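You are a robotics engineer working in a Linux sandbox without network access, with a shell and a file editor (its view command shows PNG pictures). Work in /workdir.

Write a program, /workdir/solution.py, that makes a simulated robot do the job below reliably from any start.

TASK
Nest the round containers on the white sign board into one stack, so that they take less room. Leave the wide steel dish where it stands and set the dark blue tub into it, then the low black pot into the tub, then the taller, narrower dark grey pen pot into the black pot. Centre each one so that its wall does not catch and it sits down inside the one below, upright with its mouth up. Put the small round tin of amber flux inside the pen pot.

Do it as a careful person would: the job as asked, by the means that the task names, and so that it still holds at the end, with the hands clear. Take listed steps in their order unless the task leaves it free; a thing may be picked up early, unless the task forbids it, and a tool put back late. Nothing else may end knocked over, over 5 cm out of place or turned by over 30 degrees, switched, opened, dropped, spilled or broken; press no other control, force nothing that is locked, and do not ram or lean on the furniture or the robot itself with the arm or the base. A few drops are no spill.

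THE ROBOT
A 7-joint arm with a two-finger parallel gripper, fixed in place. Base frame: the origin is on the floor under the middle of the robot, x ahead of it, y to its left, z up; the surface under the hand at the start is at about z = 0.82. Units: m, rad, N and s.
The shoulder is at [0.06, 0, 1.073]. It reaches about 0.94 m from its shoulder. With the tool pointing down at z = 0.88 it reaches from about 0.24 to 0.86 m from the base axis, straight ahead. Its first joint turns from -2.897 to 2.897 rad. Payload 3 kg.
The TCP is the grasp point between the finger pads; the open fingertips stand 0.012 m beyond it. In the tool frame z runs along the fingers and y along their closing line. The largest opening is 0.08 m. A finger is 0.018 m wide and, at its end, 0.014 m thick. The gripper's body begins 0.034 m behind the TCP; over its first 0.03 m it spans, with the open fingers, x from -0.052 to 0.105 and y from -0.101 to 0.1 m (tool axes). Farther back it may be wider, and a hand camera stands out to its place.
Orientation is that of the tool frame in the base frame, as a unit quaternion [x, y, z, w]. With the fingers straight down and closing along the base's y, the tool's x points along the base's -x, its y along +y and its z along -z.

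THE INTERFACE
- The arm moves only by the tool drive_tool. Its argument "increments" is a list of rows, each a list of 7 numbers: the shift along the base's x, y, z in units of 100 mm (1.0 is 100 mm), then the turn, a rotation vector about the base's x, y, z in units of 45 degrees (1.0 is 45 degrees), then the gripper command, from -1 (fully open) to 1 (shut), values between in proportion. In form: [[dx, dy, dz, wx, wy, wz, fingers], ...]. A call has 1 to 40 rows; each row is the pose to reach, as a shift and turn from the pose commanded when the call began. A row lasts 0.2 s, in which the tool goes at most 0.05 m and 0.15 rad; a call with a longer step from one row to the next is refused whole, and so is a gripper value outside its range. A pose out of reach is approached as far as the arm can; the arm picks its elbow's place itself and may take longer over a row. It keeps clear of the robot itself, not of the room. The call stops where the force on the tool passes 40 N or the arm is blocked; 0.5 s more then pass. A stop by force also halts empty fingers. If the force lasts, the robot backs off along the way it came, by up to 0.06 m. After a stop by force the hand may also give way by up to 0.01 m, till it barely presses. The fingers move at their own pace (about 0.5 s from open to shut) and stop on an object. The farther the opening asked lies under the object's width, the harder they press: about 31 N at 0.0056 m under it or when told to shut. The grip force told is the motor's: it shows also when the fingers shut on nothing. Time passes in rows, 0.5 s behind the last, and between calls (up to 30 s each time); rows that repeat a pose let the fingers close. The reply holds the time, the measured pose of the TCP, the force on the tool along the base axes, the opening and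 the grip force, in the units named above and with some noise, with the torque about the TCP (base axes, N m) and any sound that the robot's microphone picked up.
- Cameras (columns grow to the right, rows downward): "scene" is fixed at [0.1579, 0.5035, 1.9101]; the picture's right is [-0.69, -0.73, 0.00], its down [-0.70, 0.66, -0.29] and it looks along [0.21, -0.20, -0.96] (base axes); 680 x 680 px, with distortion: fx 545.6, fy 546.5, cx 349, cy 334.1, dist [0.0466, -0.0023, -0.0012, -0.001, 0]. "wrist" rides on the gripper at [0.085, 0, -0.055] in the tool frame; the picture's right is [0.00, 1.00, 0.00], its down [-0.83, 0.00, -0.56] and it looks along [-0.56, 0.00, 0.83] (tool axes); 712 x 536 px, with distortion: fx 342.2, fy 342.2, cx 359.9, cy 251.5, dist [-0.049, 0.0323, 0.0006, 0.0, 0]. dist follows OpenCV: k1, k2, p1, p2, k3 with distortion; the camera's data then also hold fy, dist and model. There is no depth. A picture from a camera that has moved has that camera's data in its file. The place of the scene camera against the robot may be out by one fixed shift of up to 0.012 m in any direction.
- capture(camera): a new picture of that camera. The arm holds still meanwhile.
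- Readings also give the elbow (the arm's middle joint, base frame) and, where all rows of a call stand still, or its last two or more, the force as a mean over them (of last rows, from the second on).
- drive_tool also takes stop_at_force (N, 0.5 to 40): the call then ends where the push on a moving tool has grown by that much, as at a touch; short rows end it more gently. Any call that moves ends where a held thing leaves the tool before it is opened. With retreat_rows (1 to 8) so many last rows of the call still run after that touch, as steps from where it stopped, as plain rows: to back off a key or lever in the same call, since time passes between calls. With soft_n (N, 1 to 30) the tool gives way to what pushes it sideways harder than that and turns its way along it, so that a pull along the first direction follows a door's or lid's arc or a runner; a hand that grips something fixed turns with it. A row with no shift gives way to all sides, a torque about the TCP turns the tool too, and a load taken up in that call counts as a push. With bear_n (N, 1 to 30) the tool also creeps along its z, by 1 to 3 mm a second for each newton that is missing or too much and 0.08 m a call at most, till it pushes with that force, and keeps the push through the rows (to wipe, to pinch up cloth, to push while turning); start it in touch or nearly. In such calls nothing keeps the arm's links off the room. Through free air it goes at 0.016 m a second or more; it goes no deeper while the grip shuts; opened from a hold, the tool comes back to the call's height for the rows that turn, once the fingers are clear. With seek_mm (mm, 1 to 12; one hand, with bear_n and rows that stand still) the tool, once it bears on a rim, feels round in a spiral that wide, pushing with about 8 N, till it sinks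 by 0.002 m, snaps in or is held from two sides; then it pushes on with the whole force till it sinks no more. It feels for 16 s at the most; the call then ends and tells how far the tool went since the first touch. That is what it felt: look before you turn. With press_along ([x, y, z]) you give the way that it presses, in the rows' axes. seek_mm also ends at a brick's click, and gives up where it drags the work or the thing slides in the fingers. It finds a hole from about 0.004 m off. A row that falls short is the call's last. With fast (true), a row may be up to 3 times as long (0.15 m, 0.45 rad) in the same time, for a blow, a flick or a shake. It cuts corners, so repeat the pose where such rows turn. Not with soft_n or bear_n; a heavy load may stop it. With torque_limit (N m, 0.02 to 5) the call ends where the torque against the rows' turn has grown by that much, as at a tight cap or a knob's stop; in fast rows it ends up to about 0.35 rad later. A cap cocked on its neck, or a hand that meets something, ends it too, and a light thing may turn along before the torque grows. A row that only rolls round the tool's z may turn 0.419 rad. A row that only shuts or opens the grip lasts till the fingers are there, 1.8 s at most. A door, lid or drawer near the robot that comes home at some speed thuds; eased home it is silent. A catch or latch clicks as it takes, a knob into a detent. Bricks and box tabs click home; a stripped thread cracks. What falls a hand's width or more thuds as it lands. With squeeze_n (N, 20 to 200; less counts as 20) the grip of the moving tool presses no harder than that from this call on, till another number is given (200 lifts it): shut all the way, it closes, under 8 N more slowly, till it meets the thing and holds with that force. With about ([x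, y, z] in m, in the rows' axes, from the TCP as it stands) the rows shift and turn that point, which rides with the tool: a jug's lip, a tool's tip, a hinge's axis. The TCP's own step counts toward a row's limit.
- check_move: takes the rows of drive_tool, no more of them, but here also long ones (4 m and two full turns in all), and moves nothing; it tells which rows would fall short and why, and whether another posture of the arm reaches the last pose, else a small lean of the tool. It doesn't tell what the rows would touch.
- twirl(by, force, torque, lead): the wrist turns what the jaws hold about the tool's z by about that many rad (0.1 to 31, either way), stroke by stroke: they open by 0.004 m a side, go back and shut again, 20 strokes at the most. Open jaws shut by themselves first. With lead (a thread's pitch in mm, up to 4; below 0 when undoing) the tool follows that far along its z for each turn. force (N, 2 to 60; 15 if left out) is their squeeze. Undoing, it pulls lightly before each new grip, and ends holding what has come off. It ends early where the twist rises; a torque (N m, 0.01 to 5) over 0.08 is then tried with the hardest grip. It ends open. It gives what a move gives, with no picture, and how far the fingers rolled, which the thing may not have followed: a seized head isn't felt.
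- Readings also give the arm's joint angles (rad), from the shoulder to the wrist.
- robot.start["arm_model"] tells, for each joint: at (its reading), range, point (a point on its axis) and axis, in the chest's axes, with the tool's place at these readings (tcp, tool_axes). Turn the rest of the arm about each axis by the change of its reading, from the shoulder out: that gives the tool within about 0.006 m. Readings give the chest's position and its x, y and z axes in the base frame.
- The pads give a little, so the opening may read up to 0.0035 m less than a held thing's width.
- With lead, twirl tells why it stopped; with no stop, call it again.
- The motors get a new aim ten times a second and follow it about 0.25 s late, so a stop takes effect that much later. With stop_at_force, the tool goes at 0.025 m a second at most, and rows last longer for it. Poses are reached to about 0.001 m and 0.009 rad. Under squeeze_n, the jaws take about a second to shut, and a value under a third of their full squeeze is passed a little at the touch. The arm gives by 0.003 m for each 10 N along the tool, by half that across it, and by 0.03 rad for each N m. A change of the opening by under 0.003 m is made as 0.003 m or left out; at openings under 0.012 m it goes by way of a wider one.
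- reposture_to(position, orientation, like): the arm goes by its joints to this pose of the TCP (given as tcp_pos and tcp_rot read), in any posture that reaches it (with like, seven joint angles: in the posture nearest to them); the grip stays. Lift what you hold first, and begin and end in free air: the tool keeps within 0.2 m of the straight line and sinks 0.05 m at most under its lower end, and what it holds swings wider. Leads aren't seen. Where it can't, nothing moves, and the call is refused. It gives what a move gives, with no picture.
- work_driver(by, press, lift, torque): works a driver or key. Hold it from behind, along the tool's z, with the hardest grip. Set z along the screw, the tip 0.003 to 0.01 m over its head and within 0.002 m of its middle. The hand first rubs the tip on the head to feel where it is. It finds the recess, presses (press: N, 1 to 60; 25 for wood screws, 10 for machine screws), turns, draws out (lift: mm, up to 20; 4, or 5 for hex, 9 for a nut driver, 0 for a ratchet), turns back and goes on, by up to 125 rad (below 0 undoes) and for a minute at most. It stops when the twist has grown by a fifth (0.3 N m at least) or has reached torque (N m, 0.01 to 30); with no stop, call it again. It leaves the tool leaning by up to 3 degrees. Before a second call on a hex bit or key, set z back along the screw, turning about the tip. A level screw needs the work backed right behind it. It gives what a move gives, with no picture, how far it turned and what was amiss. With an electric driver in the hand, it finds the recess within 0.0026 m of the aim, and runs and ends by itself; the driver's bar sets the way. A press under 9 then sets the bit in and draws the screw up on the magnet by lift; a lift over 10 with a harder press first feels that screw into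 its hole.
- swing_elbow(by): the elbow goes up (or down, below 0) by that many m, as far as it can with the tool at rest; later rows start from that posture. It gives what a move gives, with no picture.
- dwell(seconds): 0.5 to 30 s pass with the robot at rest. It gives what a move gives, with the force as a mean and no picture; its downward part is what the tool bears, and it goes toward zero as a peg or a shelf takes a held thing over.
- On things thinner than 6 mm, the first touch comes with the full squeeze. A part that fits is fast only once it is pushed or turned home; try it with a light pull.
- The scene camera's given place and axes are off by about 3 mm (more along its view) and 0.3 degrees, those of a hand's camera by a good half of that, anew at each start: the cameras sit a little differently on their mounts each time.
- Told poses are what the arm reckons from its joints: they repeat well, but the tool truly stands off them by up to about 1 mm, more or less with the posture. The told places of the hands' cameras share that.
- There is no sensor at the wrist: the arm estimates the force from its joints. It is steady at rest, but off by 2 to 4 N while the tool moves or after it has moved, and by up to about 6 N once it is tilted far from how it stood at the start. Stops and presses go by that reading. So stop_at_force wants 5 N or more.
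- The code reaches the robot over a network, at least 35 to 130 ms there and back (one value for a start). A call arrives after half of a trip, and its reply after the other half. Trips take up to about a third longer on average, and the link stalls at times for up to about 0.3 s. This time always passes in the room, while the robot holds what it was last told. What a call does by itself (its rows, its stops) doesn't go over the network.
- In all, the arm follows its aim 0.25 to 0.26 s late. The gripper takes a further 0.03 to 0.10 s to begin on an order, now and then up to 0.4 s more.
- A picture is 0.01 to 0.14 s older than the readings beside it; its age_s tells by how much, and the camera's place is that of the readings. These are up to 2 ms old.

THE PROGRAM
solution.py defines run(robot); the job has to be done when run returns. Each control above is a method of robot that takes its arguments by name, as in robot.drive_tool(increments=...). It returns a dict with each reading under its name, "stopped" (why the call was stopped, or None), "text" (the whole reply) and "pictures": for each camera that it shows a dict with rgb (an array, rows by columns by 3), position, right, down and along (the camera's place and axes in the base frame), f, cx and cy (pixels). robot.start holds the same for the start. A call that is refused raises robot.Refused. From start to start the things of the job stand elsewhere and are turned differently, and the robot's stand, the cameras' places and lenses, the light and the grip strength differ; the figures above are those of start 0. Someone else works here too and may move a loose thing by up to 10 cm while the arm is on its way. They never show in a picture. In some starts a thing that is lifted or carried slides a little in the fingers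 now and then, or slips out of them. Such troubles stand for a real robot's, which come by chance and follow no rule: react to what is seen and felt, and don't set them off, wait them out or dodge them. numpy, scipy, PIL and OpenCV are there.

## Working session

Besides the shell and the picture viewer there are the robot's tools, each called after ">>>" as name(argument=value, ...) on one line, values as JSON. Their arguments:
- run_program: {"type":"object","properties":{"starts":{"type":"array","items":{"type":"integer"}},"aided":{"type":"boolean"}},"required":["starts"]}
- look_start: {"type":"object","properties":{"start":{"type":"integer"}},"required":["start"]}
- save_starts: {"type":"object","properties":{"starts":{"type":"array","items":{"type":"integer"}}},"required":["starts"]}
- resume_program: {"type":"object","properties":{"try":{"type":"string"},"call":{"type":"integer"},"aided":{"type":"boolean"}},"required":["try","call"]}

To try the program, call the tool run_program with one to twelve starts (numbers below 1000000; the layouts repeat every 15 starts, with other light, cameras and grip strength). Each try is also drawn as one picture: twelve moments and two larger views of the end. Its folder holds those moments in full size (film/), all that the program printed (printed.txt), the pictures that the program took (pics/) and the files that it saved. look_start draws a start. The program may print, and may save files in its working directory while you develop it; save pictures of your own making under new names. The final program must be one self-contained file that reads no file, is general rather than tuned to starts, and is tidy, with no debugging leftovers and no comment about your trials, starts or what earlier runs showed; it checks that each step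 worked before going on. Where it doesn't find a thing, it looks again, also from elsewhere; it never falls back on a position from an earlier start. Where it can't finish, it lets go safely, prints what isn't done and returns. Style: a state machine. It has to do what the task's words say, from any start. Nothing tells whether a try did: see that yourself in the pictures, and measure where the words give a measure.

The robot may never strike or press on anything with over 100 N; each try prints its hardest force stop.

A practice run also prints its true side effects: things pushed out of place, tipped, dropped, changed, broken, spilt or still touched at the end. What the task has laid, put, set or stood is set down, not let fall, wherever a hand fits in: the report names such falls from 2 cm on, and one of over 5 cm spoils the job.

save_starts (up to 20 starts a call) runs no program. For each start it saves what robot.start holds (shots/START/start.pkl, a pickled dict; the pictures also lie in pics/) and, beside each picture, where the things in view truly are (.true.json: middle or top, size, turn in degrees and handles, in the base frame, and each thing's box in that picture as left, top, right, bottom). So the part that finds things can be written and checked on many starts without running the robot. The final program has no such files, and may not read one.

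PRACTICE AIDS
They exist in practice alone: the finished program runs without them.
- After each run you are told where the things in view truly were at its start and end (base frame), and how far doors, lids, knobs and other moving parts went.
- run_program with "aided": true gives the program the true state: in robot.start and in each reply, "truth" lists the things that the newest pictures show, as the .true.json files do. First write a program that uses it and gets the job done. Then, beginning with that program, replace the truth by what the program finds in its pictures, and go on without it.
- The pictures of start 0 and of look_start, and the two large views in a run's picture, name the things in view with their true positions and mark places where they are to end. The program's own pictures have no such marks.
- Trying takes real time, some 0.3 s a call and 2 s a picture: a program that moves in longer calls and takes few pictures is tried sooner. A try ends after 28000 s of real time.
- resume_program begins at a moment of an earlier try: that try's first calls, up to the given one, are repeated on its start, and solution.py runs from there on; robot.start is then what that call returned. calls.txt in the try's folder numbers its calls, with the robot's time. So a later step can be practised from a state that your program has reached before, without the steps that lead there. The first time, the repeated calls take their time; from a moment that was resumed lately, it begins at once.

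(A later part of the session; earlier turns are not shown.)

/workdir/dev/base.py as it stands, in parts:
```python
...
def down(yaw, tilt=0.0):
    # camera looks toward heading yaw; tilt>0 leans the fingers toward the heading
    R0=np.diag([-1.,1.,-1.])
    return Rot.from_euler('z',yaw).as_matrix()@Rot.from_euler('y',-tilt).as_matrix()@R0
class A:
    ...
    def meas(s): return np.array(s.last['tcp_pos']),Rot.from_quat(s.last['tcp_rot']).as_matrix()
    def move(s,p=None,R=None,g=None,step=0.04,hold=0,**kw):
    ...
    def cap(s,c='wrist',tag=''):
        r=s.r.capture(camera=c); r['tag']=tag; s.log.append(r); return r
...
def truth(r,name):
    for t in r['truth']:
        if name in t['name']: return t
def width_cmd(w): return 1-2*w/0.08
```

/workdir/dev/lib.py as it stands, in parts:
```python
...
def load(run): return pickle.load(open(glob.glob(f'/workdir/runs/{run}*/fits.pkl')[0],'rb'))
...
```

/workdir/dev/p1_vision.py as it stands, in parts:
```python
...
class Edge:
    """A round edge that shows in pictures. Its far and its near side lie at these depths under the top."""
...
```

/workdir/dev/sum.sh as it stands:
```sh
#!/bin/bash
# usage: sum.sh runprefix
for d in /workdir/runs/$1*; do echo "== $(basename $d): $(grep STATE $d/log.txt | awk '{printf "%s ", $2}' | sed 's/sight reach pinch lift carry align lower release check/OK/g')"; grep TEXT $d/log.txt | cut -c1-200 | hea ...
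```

```bash
cd /workdir && dev/sum.sh 013; for s in 1 5; do echo == $s; awk '/STATE sight tin/{f=1} f' runs/013_start$s/log.txt | sed -E 's/top=\[[^]]*\]//; s/d=\[[^]]*\]//; s/q=\[[^]]*\]//' | cut -c1-170 | head -52; done
```

```text
== 013_start0: survey sight_dish OK OK OK sight reach pinch lift carry recover OK park 
  STOP stopped in row 5: the held thing left the tool; the commanded pose is now the measured one
== 013_start1: survey sight_dish OK OK OK sight reach pinch lift carry recover sight reach pinch lift recover sight reach pinch lift carry recover sight give_up park 
   TEXT ['heard: thud']
   TEXT ['heard: thud']
  STOP stopped in row 4: the held thing left the tool; the commanded pose is now the measured one
  STOP stopped in row 4: the held thing left the tool; the commanded pose is now the measured one
  STOP stopped in row 4: the held thing left the tool; the commanded pose is now the measured one
== 013_start2: survey sight_dish OK OK OK OK park 
== 013_start3: survey sight_dish OK OK OK OK park 
== 013_start4: survey sight_dish OK OK OK sight reach pinch lift carry recover sight sight reach pinch lift carry recover sight OK park 
   TEXT ['heard: thud']
  STOP stopped in row 9: the held thing left the tool; the commanded pose is now the measured one
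  STOP stopped in row 6: the held thing left the tool; the commanded pose is now the measured one
== 013_start5: survey sight_dish OK sight reach pinch lift carry recover OK OK sight reach pinch lift carry recover sight give_up park 
   TEXT ['heard: thud']
  STOP stopped in row 3: the held thing left the tool; the commanded pose is now the measured one
  STOP stopped in row 11: the held thing left the tool; the commanded pose is now the measured on
== 1
STATE sight tin of flux t=106
   mv n=14  p=[0.3606, 0.655, 0.9499] w=0.0800 F=[-0.4, -0.6, -1.1]  
  FIT#19 sight tin of flux sup=0.82  tilt=0.7  err=[ 0.9 -0.6  0.4] ttilt=0
STATE reach tin of flux t=111
   mv n=17  p=[0.3968, 0.7424, 0.8898] w=0.0217 F=[-2.8, 0.2, 0.4]  
   mv n=3  p=[0.4001, 0.7478, 0.8608] w=0.0217 F=[-1.4, 1.1, 0.1]  
  FIT#20 reach tin of flux sup=0.76  tilt=0.8  err=[ 0.2 -0.8  0.2] ttilt=0
  grasp [-0.43 -1.    0.18] shift [0.3 0.8 2.3]
STATE pinch tin of flux t=117
   mv n=1  p=[0.3991, 0.7494, 0.8516] w=0.0217 F=[-1.7, 0.3, 0.0]  
   mv n=9 5 p=[0.3995, 0.7506, 0.8421] w=0.0217 F=[-2.6, 2.1, 1.2]  STOP stopped in row 9: the force on the tool changed by as much as was asked; the commanded pos
   mv n=1  p=[0.3999, 0.7506, 0.8442] w=0.0217 F=[-1.2, 1.6, 0.6]  
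   mv n=3  p=[0.3999, 0.7505, 0.8443] w=0.0040 F=[-1.7, 0.6, 0.5]  
STATE lift tin of flux t=123
   mv n=4  p=[0.3995, 0.7502, 0.8687] w=0.0040 F=[-2.4, 1.4, -2.9]  
  TRUE tin of flux [0.41, 0.774, 0.856] tilt 8 z [0.843, 0.869]
  FIT#21 lift tin of flux sup=0.79  tilt=7.8  err=[ 0.6  0.1 -1.5] ttilt=8
STATE carry tin of flux t=124
   mv n=4  p=[0.3993, 0.7503, 0.9795] w=0.0000 F=[-1.3, 1.0, -0.7]  STOP stopped in row 4: the held thing left the tool; the commanded pose is now the measured one
   TEXT ['heard: thud']
STATE recover tin of flux t=126
   mv n=3  p=[0.3993, 0.7504, 0.9796] w=0.0220 F=[-1.1, 0.7, -0.7]  
   mv n=3  p=[0.3964, 0.7433, 1.0182] w=0.0220 F=[-0.3, 1.3, 0.1]  
STATE sight tin of flux t=129
  TRUE tin of flux [0.397, 0.768, 0.828] tilt 0 z [0.82, 0.836]
   mv n=17  p=[0.3568, 0.6566, 0.9506] w=0.0800 F=[-0.7, 2.2, 0.6]  
  FIT#22 sight tin of flux sup=0.84  tilt=0.8  err=[ 0.  -0.4  0.4] ttilt=0
STATE reach tin of flux t=133
   mv n=17  p=[0.3835, 0.7371, 0.8899] w=0.0222 F=[-1.5, 0.8, -1.0]  
   mv n=3  p=[0.3858, 0.7422, 0.8608] w=0.0222 F=[-0.4, 0.3, 0.7]  
  FIT#23 reach tin of flux sup=0.61  tilt=0.5  err=[ 0.3 -0.3 -0.7] ttilt=0
  grasp [-0.41 -1.    0.18] shift [0.3 0.8 2.4]
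STATE pinch tin of flux t=140
   mv n=1  p=[0.3864, 0.7432, 0.8499] w=0.0222 F=[-1.4, -0.5, -0.3]  
   mv n=9 5 p=[0.3878, 0.7448, 0.8421] w=0.0222 F=[-0.8, 1.4, 0.2]  STOP stopped in row 9: the force on the tool changed by as much as was asked; the commanded pos
   mv n=1  p=[0.3876, 0.7441, 0.8434] w=0.0222 F=[0.0, 0.0, 0.0]  
   mv n=3  p=[0.3874, 0.7442, 0.8441] w=0.0040 F=[0.4, -0.2, 2.7]  
STATE lift tin of flux t=146
   mv n=4  p=[0.3867, 0.744, 0.8689] w=0.0000 F=[-2.4, -1.7, -1.1]  STOP stopped in row 4: the held thing left the tool; the commanded pose is now the measured one
STATE recover tin of flux t=147
   mv n=3  p=[0.3867, 0.7439, 0.8689] w=0.0220 F=[-2.1, -1.4, -1.2]  
   mv n=3  p=[0.3844, 0.7371, 0.9081] w=0.0220 F=[-1.1, 1.7, -0.2]  
STATE sight tin of flux t=150
  TRUE tin of flux [0.397, 0.766, 0.828] tilt 0 z [0.82, 0.836]
   mv n=17  p=[0.3489, 0.6591, 0.951] w=0.0798 F=[-1.5, 1.0, -2.9]  
  FIT#24 sight tin of flux sup=0.85  tilt=0.8  err=[ 0.4 -0.5  0.6] ttilt=0
STATE reach tin of flux t=154
   mv n=17  p=[0.3861, 0.7386, 0.8892] w=0.0225 F=[-1.1, -0.6, -2.1]  
   mv n=2  p=[0.3864, 0.7408, 0.861] w=0.0225 F=[-1.3, 1.7, -0.2]  
  FIT#25 reach tin of flux sup=0.72  tilt=0.6  err=[ 0.  -0.5  0.1] ttilt=0
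  grasp [-0.42 -1.    0.12] shift [0.3 0.8 2.3]
STATE pinch tin of flux t=161
== 5
STATE sight tin of flux t=125
   mv n=8  p=[0.2898, 0.6838, 1.0198] w=0.0797 F=[-0.9, -0.9, -0.6]  
  FIT#22 sight tin of flux sup=0.94  tilt=1.8  err=[ 1.4  1.3 -1.2] ttilt=0
STATE reach tin of flux t=129
   mv n=15  p=[0.3212, 0.7414, 0.8894] w=0.0224 F=[-1.2, 0.2, 0.5]  
   mv n=3  p=[0.3208, 0.743, 0.8582] w=0.0224 F=[0.4, -0.9, -0.9]  
  FIT#23 reach tin of flux sup=0.70  tilt=0.5  err=[ 0.5 -0.4 -1.3] ttilt=0
  grasp [-0.16 -1.    0.06] shift [-1.   0.9 -0.3]
STATE pinch tin of flux t=136
   mv n=1  p=[0.321, 0.7426, 0.8501] w=0.0224 F=[1.4, -0.3, -0.8]  
   mv n=8 5 p=[0.3207, 0.7432, 0.8435] w=0.0224 F=[0.3, 0.0, -0.4]  STOP stopped in row 8: the force on the tool changed by as much as was asked; the commanded pos
   mv n=1  p=[0.3208, 0.7425, 0.8448] w=0.0224 F=[0.7, 0.7, -1.5]  
   mv n=3  p=[0.3207, 0.7424, 0.8445] w=0.0038 F=[0.8, 0.7, -1.4]  
STATE lift tin of flux t=142
   mv n=4  p=[0.3203, 0.7424, 0.8691] w=0.0038 F=[0.2, -0.7, -1.0]  
  TRUE tin of flux [0.325, 0.766, 0.853] tilt 2 z [0.844, 0.862]
  FIT#24 lift tin of flux sup=0.80  tilt=1.9  err=[ 0.9 -0.2 -1.9] ttilt=2
STATE carry tin of flux t=143
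   mv n=5  p=[0.3202, 0.7417, 0.9988] w=0.0038 F=[-0.8, -1.1, -2.7]  
   mv n=11  p=[0.1922, 0.4936, 1.0249] w=0.0000 F=[-0.9, -1.2, -1.0]  STOP stopped in row 11: the held thing left the tool; the commanded pose is now the measured on
   TEXT ['heard: thud']
STATE recover tin of flux t=148
   mv n=3  p=[0.1923, 0.4937, 1.0249] w=0.0221 F=[-0.9, -1.3, -1.0]  
   mv n=3  p=[0.1828, 0.5029, 1.0625] w=0.0221 F=[0.8, 1.0, -0.9]  
STATE sight tin of flux t=151
  TRUE pen pot [0.184, 0.5, 0.912] tilt 0 z [0.863, 0.962] | tin of flux [0.18, 0.5, 0.875] tilt 0 z [0.867, 0.883]
   mv n=8  p=[0.2946, 0.681, 1.0204] w=0.0800 F=[-0.9, -0.1, -2.2]  
   mv n=14  p=[0.0903, 0.4175, 1.1999] w=0.0800 F=[1.0, -0.1, -1.3]  
   mv n=11  p=[0.3522, 0.3019, 1.1995] w=0.0800 F=[-0.3, -1.2, -1.5]  
   mv n=11  p=[0.4782, 0.0411, 1.2001] w=0.0800 F=[-0.8, -2.2, -1.2]  
   mv n=11  p=[0.4062, -0.2365, 1.2002] w=0.0800 F=[-0.2, -1.0, 0.3]  
STATE give_up tin of flux t=170
STATE park tin of flux t=170
   mv n=2  p=[0.4062, -0.2364, 1.1502] w=0.0800 F=[-0.4, -0.2, -1.2]  
```

```bash
cd /workdir && cat > dev/t_slide.py <<'EOF'
exec(open('/workdir/dev/lib.py').read())
np.set_printoptions(precision=1,suppress=True,linewidth=200)
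for d in sorted(sum([glob.glob(f'/workdir/runs/{r}*/fits.pkl') for r in sys.argv[1:]],[])):
    L=[];last=None
    for f in pickle.load(open(d,'rb')):
        if f['truth'] and np.allclose(f['pivot'],f['reading']['tcp_pos']):
            R=Rotation.from_quat(f['reading']['tcp_rot']).as_matrix()
            c=R.T@(np.array(f['truth']['centre'])-f['reading']['tcp_pos'])*1000
            if last and last[0]==f['kind'] and f['state']!='lift':
                if np.linalg.norm(c-last[1])>0.3: L.append(str(c-last[1]))
            elif not last or last[0]!=f['kind'] or np.linalg.norm(c-last[1])>0.05: L.append('| %s %s'%(f['kind'][:5],c))
            last=(f['kind'],c)
    print(d.split('/')[3],' '.join(L))
EOF
python3 dev/t_slide.py 012_start[012] 013; for s in 0 4; do awk '/STATE sight tin/{f=1} f' runs/013_start$s/log.txt | grep -E "grasp|left the|TRUE tin|STATE lift" | sed -E 's/q=\[[^]]*\]//' | cut -c1-120; done; grep -B6 -A7 "left the" runs/013_start5/log.txt | head -14 | cut -c1-170
```

```text
012_start0 | blue  [ 1.6 46.1 53.1] [0.4 0.1 0.3] | black [  1.  -34.9  43.4] [ 0.4  1.  -0.9] | pen p [ 0.2 36.4 43.4] [ 0.6  0.3 -1. ]
012_start1 | blue  [ 1.8 45.2 55.5] | blue  [ 2.5 45.4 55.4] [-0.3 -0.3  0.4] | black [ 0.9 37.  40. ] [-1.  -3.2  3.6] | pen p [-0.6 38.  43.3] [-0.6 -0.3 -0.3]
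012_start2 | blue  [ 2.6 49.3 48.9] | black [ 0.9 35.6 39.8] [-0.  -0.4 -0. ] | pen p [-0.7 37.  42.4] [ 0.4 -0.4  0.2]
013_start0 | blue  [  4.4 -49.3  48.8] [0.6 0.9 1.4] | black [  1.2 -36.1  41.2] [ 0.2  1.1 -0.2] | pen p [ 0.6 36.6 41.3] [-0.4 -0.1 -0.4] | tin o [ -0.5 -22.7  18.1] | tin o [-0.2 23.2 18.2] [ 0.2 -1.2 -0.2]
013_start1 | blue  [ 1.8 48.2 51.7] [-0.  -0.6  0.1] | black [ 1.7 36.5 38.8] [-2.9 -1.7  1.6] | pen p [-0.  38.1 40.9] [-0.  -1.2  0.7] | tin o [ 0.4 23.4 17.1] | tin o [ 0.6 23.1 17.8]
013_start2 | blue  [ 3.  49.7 47.8] [ 0.5 -0.2  0.3] | black [ 0.9 35.7 38.3] [ 0.4 -0.2  0.9] | pen p [  0.9 -36.8  41.6] [-0.7 -0.7  0.5] | tin o [ 0.3 23.8 16.4] [-0.3 -0.4 -0.3]
013_start3 | blue  [ 4.1 49.  49.9] [-1.2 -0.9 -0.1] | black [-0.8 35.5 40.3] [ 0.7 -0.1 -0.1] | pen p [-1.1 37.4 42.7] [ 0.4 -0.3 -0.1] | tin o [-0.2 22.5 18. ] [ 0.7  0.9 -0.3]
013_start4 | blue  [ 1.5 47.8 52.1] [-0.3 -0.5  0.2] | black [ -0.1 -36.6  39. ] [ 0.3  0.4 -0.3] | pen p [  0.2 -36.5  41.2] [ 0.1 -0.8  0.2] | tin o [ 0.6 23.4 16.6] | tin o [  0.3 -23.   16.9] | tin o [ -0.3 -22.6  16.8] [ 0.5 -0.6 -0.1]
013_start5 | blue  [ 2.7 48.1 50.9] [ 0.7 -0.6  0.9] | black [ 0.6 36.4 36.9] | black [-1.3 35.7 38.7] [ 0.5 -0.5  0.9] | pen p [ -0.1 -37.8  41.1] [-0.5 -0.1  0. ] | tin o [-0.9 23.  17.6]
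  grasp [2.68 1.   0.18] shift [-0.2 -0.7  0.8]
STATE lift tin of flux t=122
  TRUE tin of flux [0.441, 0.759, 0.856] tilt 9 z [0.843, 0.87]
   mv n=5  p=[0.4297, 0.7362, 0.9908] w=0.0000 F=[0.5, -0.7, 0.0]  STOP stopped in row 5: the held thing left the tool; 
  TRUE tin of flux [0.446, 0.767, 0.828] tilt 0 z [0.82, 0.836]
  grasp [-0.47 -1.    0.24] shift [-0.1 -0.7  0.8]
STATE lift tin of flux t=144
  TRUE tin of flux [0.447, 0.768, 0.858] tilt 12 z [0.842, 0.873]
  TRUE tin of flux [0.421, 0.123, 1.001] tilt 21 z [0.98, 1.021]
  grasp [ 0.08 -1.    0.24] shift [-1.3 -0.1  2.3]
STATE lift tin of flux t=118
  TRUE tin of flux [-0.007, 0.866, 0.858] tilt 11 z [0.844, 0.872]
   mv n=21  p=[0.1841, 0.6943, 1.0015] w=0.0000 F=[0.1, 2.0, -0.5]  STOP stopped in row 9: the held thing left the tool;
  TRUE tin of flux [0.164, 0.758, 0.828] tilt 0 z [0.82, 0.836]
  grasp [1.43 1.   0.  ] shift [-1.3 -0.1  2.3]
STATE lift tin of flux t=145
  TRUE tin of flux [0.164, 0.758, 0.853] tilt 0 z [0.845, 0.861]
   mv n=14  p=[0.241, 0.6336, 1.0151] w=0.0000 F=[-0.3, 2.5, -0.2]  STOP stopped in row 6: the held thing left the tool;
  TRUE tin of flux [0.038, 0.64, 0.828] tilt 0 z [0.82, 0.836]
  grasp [1.6 1.  0. ] shift [-1.3 -0.1  2.3]
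STATE lift tin of flux t=173
  TRUE tin of flux [0.037, 0.641, 0.853] tilt 0 z [0.845, 0.861]
  TRUE tin of flux [0.329, 0.412, 1.0] tilt 19 z [0.981, 1.019]
   mv n=3  p=[0.6573, 0.5387, 0.8726] w=0.0051 F=[-2.3, -0.7, 0.7] q=[0.86, 0.99, -0.25, 1.12, 0.47, 0.91, 0.58] 
STATE lift black pot t=55
   mv n=4  p=[0.6568, 0.5379, 0.897] w=0.0051 F=[0.5, -1.8, -1.7] q=[0.86, 0.95, -0.25, 1.12, 0.46, 0.94, 0.59] 
  TRUE black pot [0.661, 0.582, 0.87] tilt 3 z [0.838, 0.901]
  FIT#9 lift black pot sup=0.98 top=[0.6607 0.5842 0.8952] tilt=3.1 d=[-1.1  0.1 -1.6] err=[ 0.   0.8 -1.8] ttilt=3
STATE carry black pot t=56
   mv n=3  p=[0.6567, 0.5382, 0.9569] w=0.0000 F=[-0.4, -0.4, -0.5] q=[0.86, 0.88, -0.26, 1.09, 0.43, 1.04, 0.63] STOP stopped in row 3: the held thing left the tool; the
STATE recover black pot t=58
   mv n=3  p=[0.6569, 0.5382, 0.9572] w=0.0221 F=[-0.5, -0.5, -0.6] q=[0.86, 0.88, -0.26, 1.09, 0.43, 1.04, 0.62] 
   mv n=3  p=[0.656, 0.5282, 0.9958] w=0.0221 F=[-0.8, -1.3, 0.3] q=[0.86, 0.81, -0.27, 1.11, 0.41, 1.09, 0.63] 
STATE sight black pot t=60
  TRUE black pot [0.657, 0.562, 0.847] tilt 0 z [0.82, 0.874]
   mv n=11  p=[0.5757, 0.5018, 0.9635] w=0.0794 F=[-1.0, 1.3, 0.7] q=[0.9, 0.47, -0.12, 1.95, 0.2, 0.15, -0.15] 
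  FIT#10 sight black pot sup=0.88 top=[0.6578 0.5628 0.8739] tilt=0.6 d=[ 0.1  0.  -0.1] err=[ 0.7  0.5 -0.1] ttilt=0
```

```bash
cd /workdir && grep -nE "STATE (pinch|lift|carry|recover) tin" runs/013_start4/log.txt | cut -c1-60; awk '$2>139 && $2<153' runs/013_start4/calls.txt; cat dev/base.py > solution.py && cat >> solution.py <<'EOF'
def show(a,tag):
    r=a.cap('wrist',tag); p,R=a.meas(); t=truth(r,'tin of')
    L.append('%s t=%.1f w=%.4f %s'%(tag,a.last['time'],a.last['width'],t and (np.round(R.T@(np.array(t['centre'])-p)*1000,1),t['tilt'])))
L=[]
def run(robot):
    import builtins; pr=builtins.print; builtins.print=lambda *a,**k:None
    a=A(robot); a.g=1.0
    show(a,'held')
    for i in range(3):
        a.last=robot.dwell(seconds=5); show(a,'dwell')
    for i in range(6):
        a.move(a.p+[0,0,0.1*(-1)**i],step=0.03); show(a,'updown')
    for i in range(4):
        a.move(a.p+[0.1*(-1)**i,0,0],step=0.03); show(a,'side')
    builtins.print=pr
    print('\n'.join(L))
EOF
```

```text
124:STATE pinch tin of flux t=112
129:STATE lift tin of flux t=118
133:STATE carry tin of flux t=120
137:STATE recover tin of flux t=124
151:STATE pinch tin of flux t=139
156:STATE lift tin of flux t=145
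160:STATE carry tin of flux t=146
163:STATE recover tin of flux t=150
178:STATE pinch tin of flux t=167
183:STATE lift tin of flux t=173
187:STATE carry tin of flux t=174
100 140.1 s drive_tool
101 142.7 s drive_tool
102 143.5 s drive_tool
103 144.8 s drive_tool
104 146.2 s drive_tool
105 146.3 s capture
106 148.4 s drive_tool
107 150.2 s drive_tool
108 151.6 s drive_tool
109 152.7 s drive_tool
110 152.8 s capture
```

>>> resume_program(try="013_start4", call=104, aided=true)

```text
start 4: the program ran to its end; ended at 178 s after 27 calls; force stops 0; side effects: none; picture: runs/014_start4/film.png
truly, at the start (base frame, m): blue plastic tub middle [0.616, 0.355, 0.844], turned 49.0 degrees; steel parts dish middle [0.324, 0.415, 0.842], turned 21.0 degrees; black scrap pot middle [0.51, 0.536, 0.847], turned 63.0 degrees; pen pot middle [0.138, 0.573, 0.869], turned 70.0 degrees; tin of rosin flux middle [-0.007, 0.865, 0.828], turned -101.0 degrees
truly, at the end (base frame, m): blue plastic tub middle [0.322, 0.416, 0.858], turned 73.0 degrees; steel parts dish middle [0.324, 0.415, 0.842], turned 22.0 degrees; black scrap pot middle [0.324, 0.414, 0.866], turned 70.0 degrees; pen pot middle [0.324, 0.415, 0.912], turned 43.0 degrees; tin of rosin flux middle [0.168, 0.779, 0.828], turned -87.0 degrees; silver foil pouch middle [0.288, 0.815, 0.825]; black smartphone middle [0.323, 0.693, 0.825], turned -44.0 degrees
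truly, parts that move: black smartphone side button slides from 0 (shut) to 1 (open) mm: -0 at the start, -0 to -0 on the way, -0 at the end
held t=146.2 w=0.0036 (array([  0.2, -23. ,  16.8]), 0)
dwell t=151.9 w=0.0036 (array([  0.1, -23.1,  16.5]), 0)
dwell t=157.5 w=0.0036 (array([  0.1, -23.1,  16.5]), 0)
dwell t=163.2 w=0.0036 (array([  0.1, -23.1,  16.5]), 0)
updown t=164.7 w=0.0036 (array([  0. , -23.2,  15.9]), 0)
updown t=166.1 w=0.0036 (array([  0.2, -23. ,  16.5]), 0)
updown t=167.6 w=0.0000 (array([-21.1, -23.9, 129.7]), 0)
updown t=169.1 w=0.0000 (array([-20.5, -24.4,  30.5]), 0)
updown t=170.5 w=0.0000 (array([-21.6, -24. , 128.8]), 0)
updown t=172.2 w=0.0000 (array([-22. , -24.1,  29.7]), 0)
side t=173.6 w=0.0000 (array([-7.3, 74.1, 29.6]), 0)
side t=175.2 w=0.0000 (array([-21.3, -24.3,  29.9]), 0)
side t=176.7 w=0.0000 (array([-7.4, 74.5, 29.6]), 0)
side t=178.2 w=0.0000 (array([-21.8, -23.6,  29.2]), 0)
```

```bash
cd /workdir && cat dev/base.py > solution.py && cat >> solution.py <<'EOF'
def show(a,tag):
    r=a.cap('wrist',tag); p,R=a.meas(); t=truth(r,'tin of')
    L.append('%s t=%.1f w=%.4f %s'%(tag,a.last['time'],a.last['width'],t and (np.round(R.T@(np.array(t['centre'])-p)*1000,1),t['tilt'])))
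    return t
L=[]
def run(robot):
    import builtins; pr=builtins.print; builtins.print=lambda *a,**k:None
    a=A(robot); a.g=-1.0
    a.move(a.p+[0,0,0.05]); t=show(a,'open')
    c=np.array(t['centre']); a.move([c[0],c[1],a.p[2]]); a.move([c[0],c[1],0.834],step=0.01); a.move(g=1,hold=2); a.move(a.p+[0,0,0.025])
    show(a,'held')
    for i in range(16):
        a.move(a.p+[0,0,0.1*(-1)**i],step=0.03); show(a,'updown')
    builtins.print=pr
    print('\n'.join(L))
EOF
```

```text
(no output)
```

>>> resume_program(try="013_start4", call=100, aided=true)

```text
start 4: the program ran to its end; ended at 170 s after 39 calls; force stops 0; side effects: flux tin is still touched; picture: runs/015_start4/film.png
truly, at the start (base frame, m): blue plastic tub middle [0.616, 0.355, 0.844], turned 49.0 degrees; steel parts dish middle [0.324, 0.415, 0.842], turned 21.0 degrees; black scrap pot middle [0.51, 0.536, 0.847], turned 63.0 degrees; pen pot middle [0.138, 0.573, 0.869], turned 70.0 degrees; tin of rosin flux middle [-0.007, 0.865, 0.828], turned -101.0 degrees
truly, at the end (base frame, m): blue plastic tub middle [0.322, 0.416, 0.858], turned 73.0 degrees; steel parts dish middle [0.324, 0.415, 0.842], turned 22.0 degrees; black scrap pot middle [0.324, 0.414, 0.866], turned 70.0 degrees; pen pot middle [0.324, 0.415, 0.912], turned 43.0 degrees; tin of rosin flux middle [0.164, 0.757, 0.841], turned -98.0 degrees; silver foil pouch middle [0.282, 0.817, 0.825]; black smartphone middle [0.323, 0.693, 0.825], turned -44.0 degrees
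truly, parts that move: black smartphone side button slides from 0 (shut) to 1 (open) mm: -0 at the start, -0 to -0 on the way, -0 at the end
open t=141.2 w=0.0799 (array([ -1.4, -24. ,  73.8]), 0)
held t=146.5 w=0.0504 (array([1.5, 0.2, 7.4]), 0)
updown t=148.0 w=0.0504 (array([1.4, 0.1, 7.1]), 0)
updown t=149.4 w=0.0504 (array([1.6, 0.3, 6.5]), 0)
updown t=150.9 w=0.0500 (array([ 0.8, -0.1, 12.3]), 0)
updown t=152.4 w=0.0500 (array([ 0.6, -0. , 12.4]), 0)
updown t=153.8 w=0.0500 (array([ 0.5, -0.1, 12. ]), 0)
updown t=155.3 w=0.0500 (array([ 1.3, -0.4, 11.6]), 0)
updown t=156.8 w=0.0500 (array([ 1.4, -0.5, 12.3]), 0)
updown t=158.2 w=0.0500 (array([ 1.2, -0.2, 12.4]), 0)
updown t=159.7 w=0.0500 (array([ 1.3, -0.3, 12.5]), 0)
updown t=161.1 w=0.0497 (array([ 1.5, -0.4, 18.4]), 0)
updown t=162.8 w=0.0497 (array([ 1.5,  0. , 18.7]), 0)
updown t=164.2 w=0.0497 (array([ 1.7,  0.1, 18.3]), 0)
updown t=165.7 w=0.0497 (array([ 1.2,  0. , 18.6]), 0)
updown t=167.1 w=0.0497 (array([ 1.3, -0.2, 18.2]), 0)
updown t=168.6 w=0.0497 (array([ 1.3, -0.3, 18.1]), 0)
updown t=170.1 w=0.0497 (array([ 1.3, -0.3, 18.7]), 0)
```

```bash
cd /workdir && grep -nE "STATE (pinch|lower) " runs/013_start3/log.txt | cut -c1-60; awk '($2>26 && $2<33) || ($2>113 && $2<124)' runs/013_start3/calls.txt | tr '\n' ';'; cat dev/base.py > solution.py && cat >> solution.py <<'EOF'
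def show(a,tag):
    r=a.cap('wrist',tag); t=truth(r,'tin of')
    L.append('%s t=%.1f p=%s w=%.4f %s %s'%(tag,a.last['time'],a.last['tcp_pos'],a.last['width'],t and (t['centre'],t['tilt'],t['foot_top_z']),'thud' in a.last['text']))
    return t
L=[]
def run(robot):
    import builtins; pr=builtins.print; builtins.print=lambda *a,**k:None
    a=A(robot); a.g=-1.0
    a.move(a.p+[0,0,0.03]); a.move(R=down(1.1)); t=show(a,'open')
    c=np.array([0.414,0.762]); a.move([c[0],c[1],a.p[2]]); a.move([c[0],c[1],0.834],step=0.01); a.move(g=1,hold=2); a.move(a.p+[0,0,0.025])
    show(a,'held')
    a.move([0.40,0.72,1.0],step=0.03); a.move([0.334,0.333,1.0],step=0.03); show(a,'over')
    a.move([0.334,0.333,0.965],step=0.003,stop_at_force=5); show(a,'touch')
    a.move(a.p+[0,0,0.002]); a.move(g=width_cmd(0.058),hold=2); show(a,'let go')
    a.move(a.p+[0,0,0.08]); show(a,'up')
    builtins.print=pr
    print('\n'.join(L))
EOF
```

```text
15:STATE pinch blue tub t=16
32:STATE lower blue tub t=27
51:STATE pinch black pot t=49
68:STATE lower black pot t=62
87:STATE pinch pen pot t=81
104:STATE lower pen pot t=94
124:STATE pinch tin of flux t=116
141:STATE lower tin of flux t=131
17 26.1 s drive_tool;18 26.1 s capture;19 27.2 s drive_tool;20 29.6 s drive_tool;21 31.9 s drive_tool;77 115.5 s drive_tool;78 116.4 s drive_tool;79 116.5 s capture;80 117.6 s drive_tool;81 120.5 s drive_tool;82 121.3 s drive_tool;83 122.7 s drive_tool;
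```

>>> resume_program(try="013_start3", call=79, aided=true)

```text
start 3: the program ran to its end; ended at 138 s after 18 calls; force stops 0; side effects: none; picture: runs/016_start3/film.png
truly, at the start (base frame, m): blue plastic tub middle [0.53, 0.207, 0.843], turned -122.0 degrees; steel parts dish middle [0.334, 0.337, 0.841], turned -137.0 degrees; black scrap pot middle [0.761, 0.535, 0.847], turned -139.0 degrees; pen pot middle [0.207, 0.566, 0.87], turned -177.0 degrees; tin of rosin flux middle [0.414, 0.762, 0.828], turned -65.0 degrees; curled blue liner scrap middle [0.618, -0.046, 0.834], its own corners [[0.693, -0.073, 0.837], [0.618, -0.002, 0.829], [0.619, 0.002, 0.827], [0.689, -0.07, 0.837]], 66% lying open
truly, at the end (base frame, m): blue plastic tub middle [0.336, 0.335, 0.857], turned -90.0 degrees; steel parts dish middle [0.334, 0.337, 0.841], turned -137.0 degrees; black scrap pot middle [0.332, 0.338, 0.865], turned -45.0 degrees; pen pot middle [0.333, 0.337, 0.912], turned 155.0 degrees; tin of rosin flux middle [0.423, 0.766, 0.828], turned -63.0 degrees; black smartphone side button middle [0.532, 0.437, 0.825], slid to -0.0 (shut 0.0, open 0.001); black smartphone middle [0.506, 0.474, 0.825], turned -89.0 degrees; silver foil pouch middle [0.568, 0.585, 0.825]
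truly, parts that move: black smartphone side button slides from 0 (shut) to 1 (open) mm: -0 at the start, -0 to -0 on the way, -0 at the end
open t=120.7 p=[0.4012, 0.7366, 0.8896] w=0.0800 ([0.414, 0.762, 0.828], 0, [0.82, 0.836]) False
held t=126.0 p=[0.4014, 0.7369, 0.8592] w=0.0000 ([0.423, 0.766, 0.828], 0, [0.82, 0.836]) False
over t=131.1 p=[0.3208, 0.3079, 1.0002] w=0.0000 ([0.423, 0.766, 0.828], 0, [0.82, 0.836]) False
touch t=134.1 p=[0.3217, 0.3087, 0.9725] w=0.0000 ([0.423, 0.766, 0.828], 0, [0.82, 0.836]) False
let go t=136.6 p=[0.3217, 0.3086, 0.9747] w=0.0583 ([0.423, 0.766, 0.828], 0, [0.82, 0.836]) False
up t=137.7 p=[0.3215, 0.3083, 1.0553] w=0.0583 ([0.423, 0.766, 0.828], 0, [0.82, 0.836]) False
```

```bash
cd /workdir
grep -h grasp runs/013*/log.txt | awk '{print $0}' | sed 's/shift.*//' | tr -d '\n' | tr -s ' ' | cut -c1-900; echo; cat > /tmp/a.py <<'EOF'
import cv2,glob,numpy as np
f=sorted(glob.glob('/workdir/runs/013_start1/pics/*.png')); print(len(f),[x.split('/')[-1] for x in f[-12:]])
EOF
python3 /tmp/a.py; ls runs/013_start1/film | tail -4
```

```text
 grasp [0.53 1. 0. ] grasp [0.43 1. 0. ] grasp [ 1.43 -1. 0. ] grasp [2.68 1. 0.18] grasp [-0.47 -1. 0.24] grasp [-0.05 -1. 0. ] grasp [ 0.53 -1. 0. ] grasp [ 0.88 -1. 0. ] grasp [-0.43 -1. 0.18] grasp [-0.41 -1. 0.18] grasp [-0.42 -1. 0.12] grasp [ 0.04 -1. 0. ] grasp [ 0.35 -1. 0. ] grasp [1.29 1. 0. ] grasp [ 1.32 -1. 0. ] grasp [ 0.24 -1. 0. ] grasp [-0.92 -1. 0.06] grasp [ 1.31 -1. 0. ] grasp [-0.44 -1. 0.18] grasp [ 0.39 -1. 0. ] grasp [0.87 1. 0. ] grasp [1.43 1. 0. ] grasp [ 0.08 -1. 0.24] grasp [1.43 1. 0. ] grasp [1.6 1. 0. ] grasp [ 0.65 -1. 0. ] grasp [-0.1 -1. 0. ] grasp [ 0.06 -1. 0. ] grasp [1.56 1. 0. ] grasp [-0.16 -1. 0.06] 

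43 ['137_wrist.png', '143_scene.png', '145_wrist.png', '146_scene.png', '148_wrist.png', '149_scene.png', '151_wrist.png', '152_scene.png', '154_wrist.png', '155_scene.png', '157_wrist.png', '158_scene.png']
08_147s.png
09_170s.png
10_187s.png
11_195s.png
```

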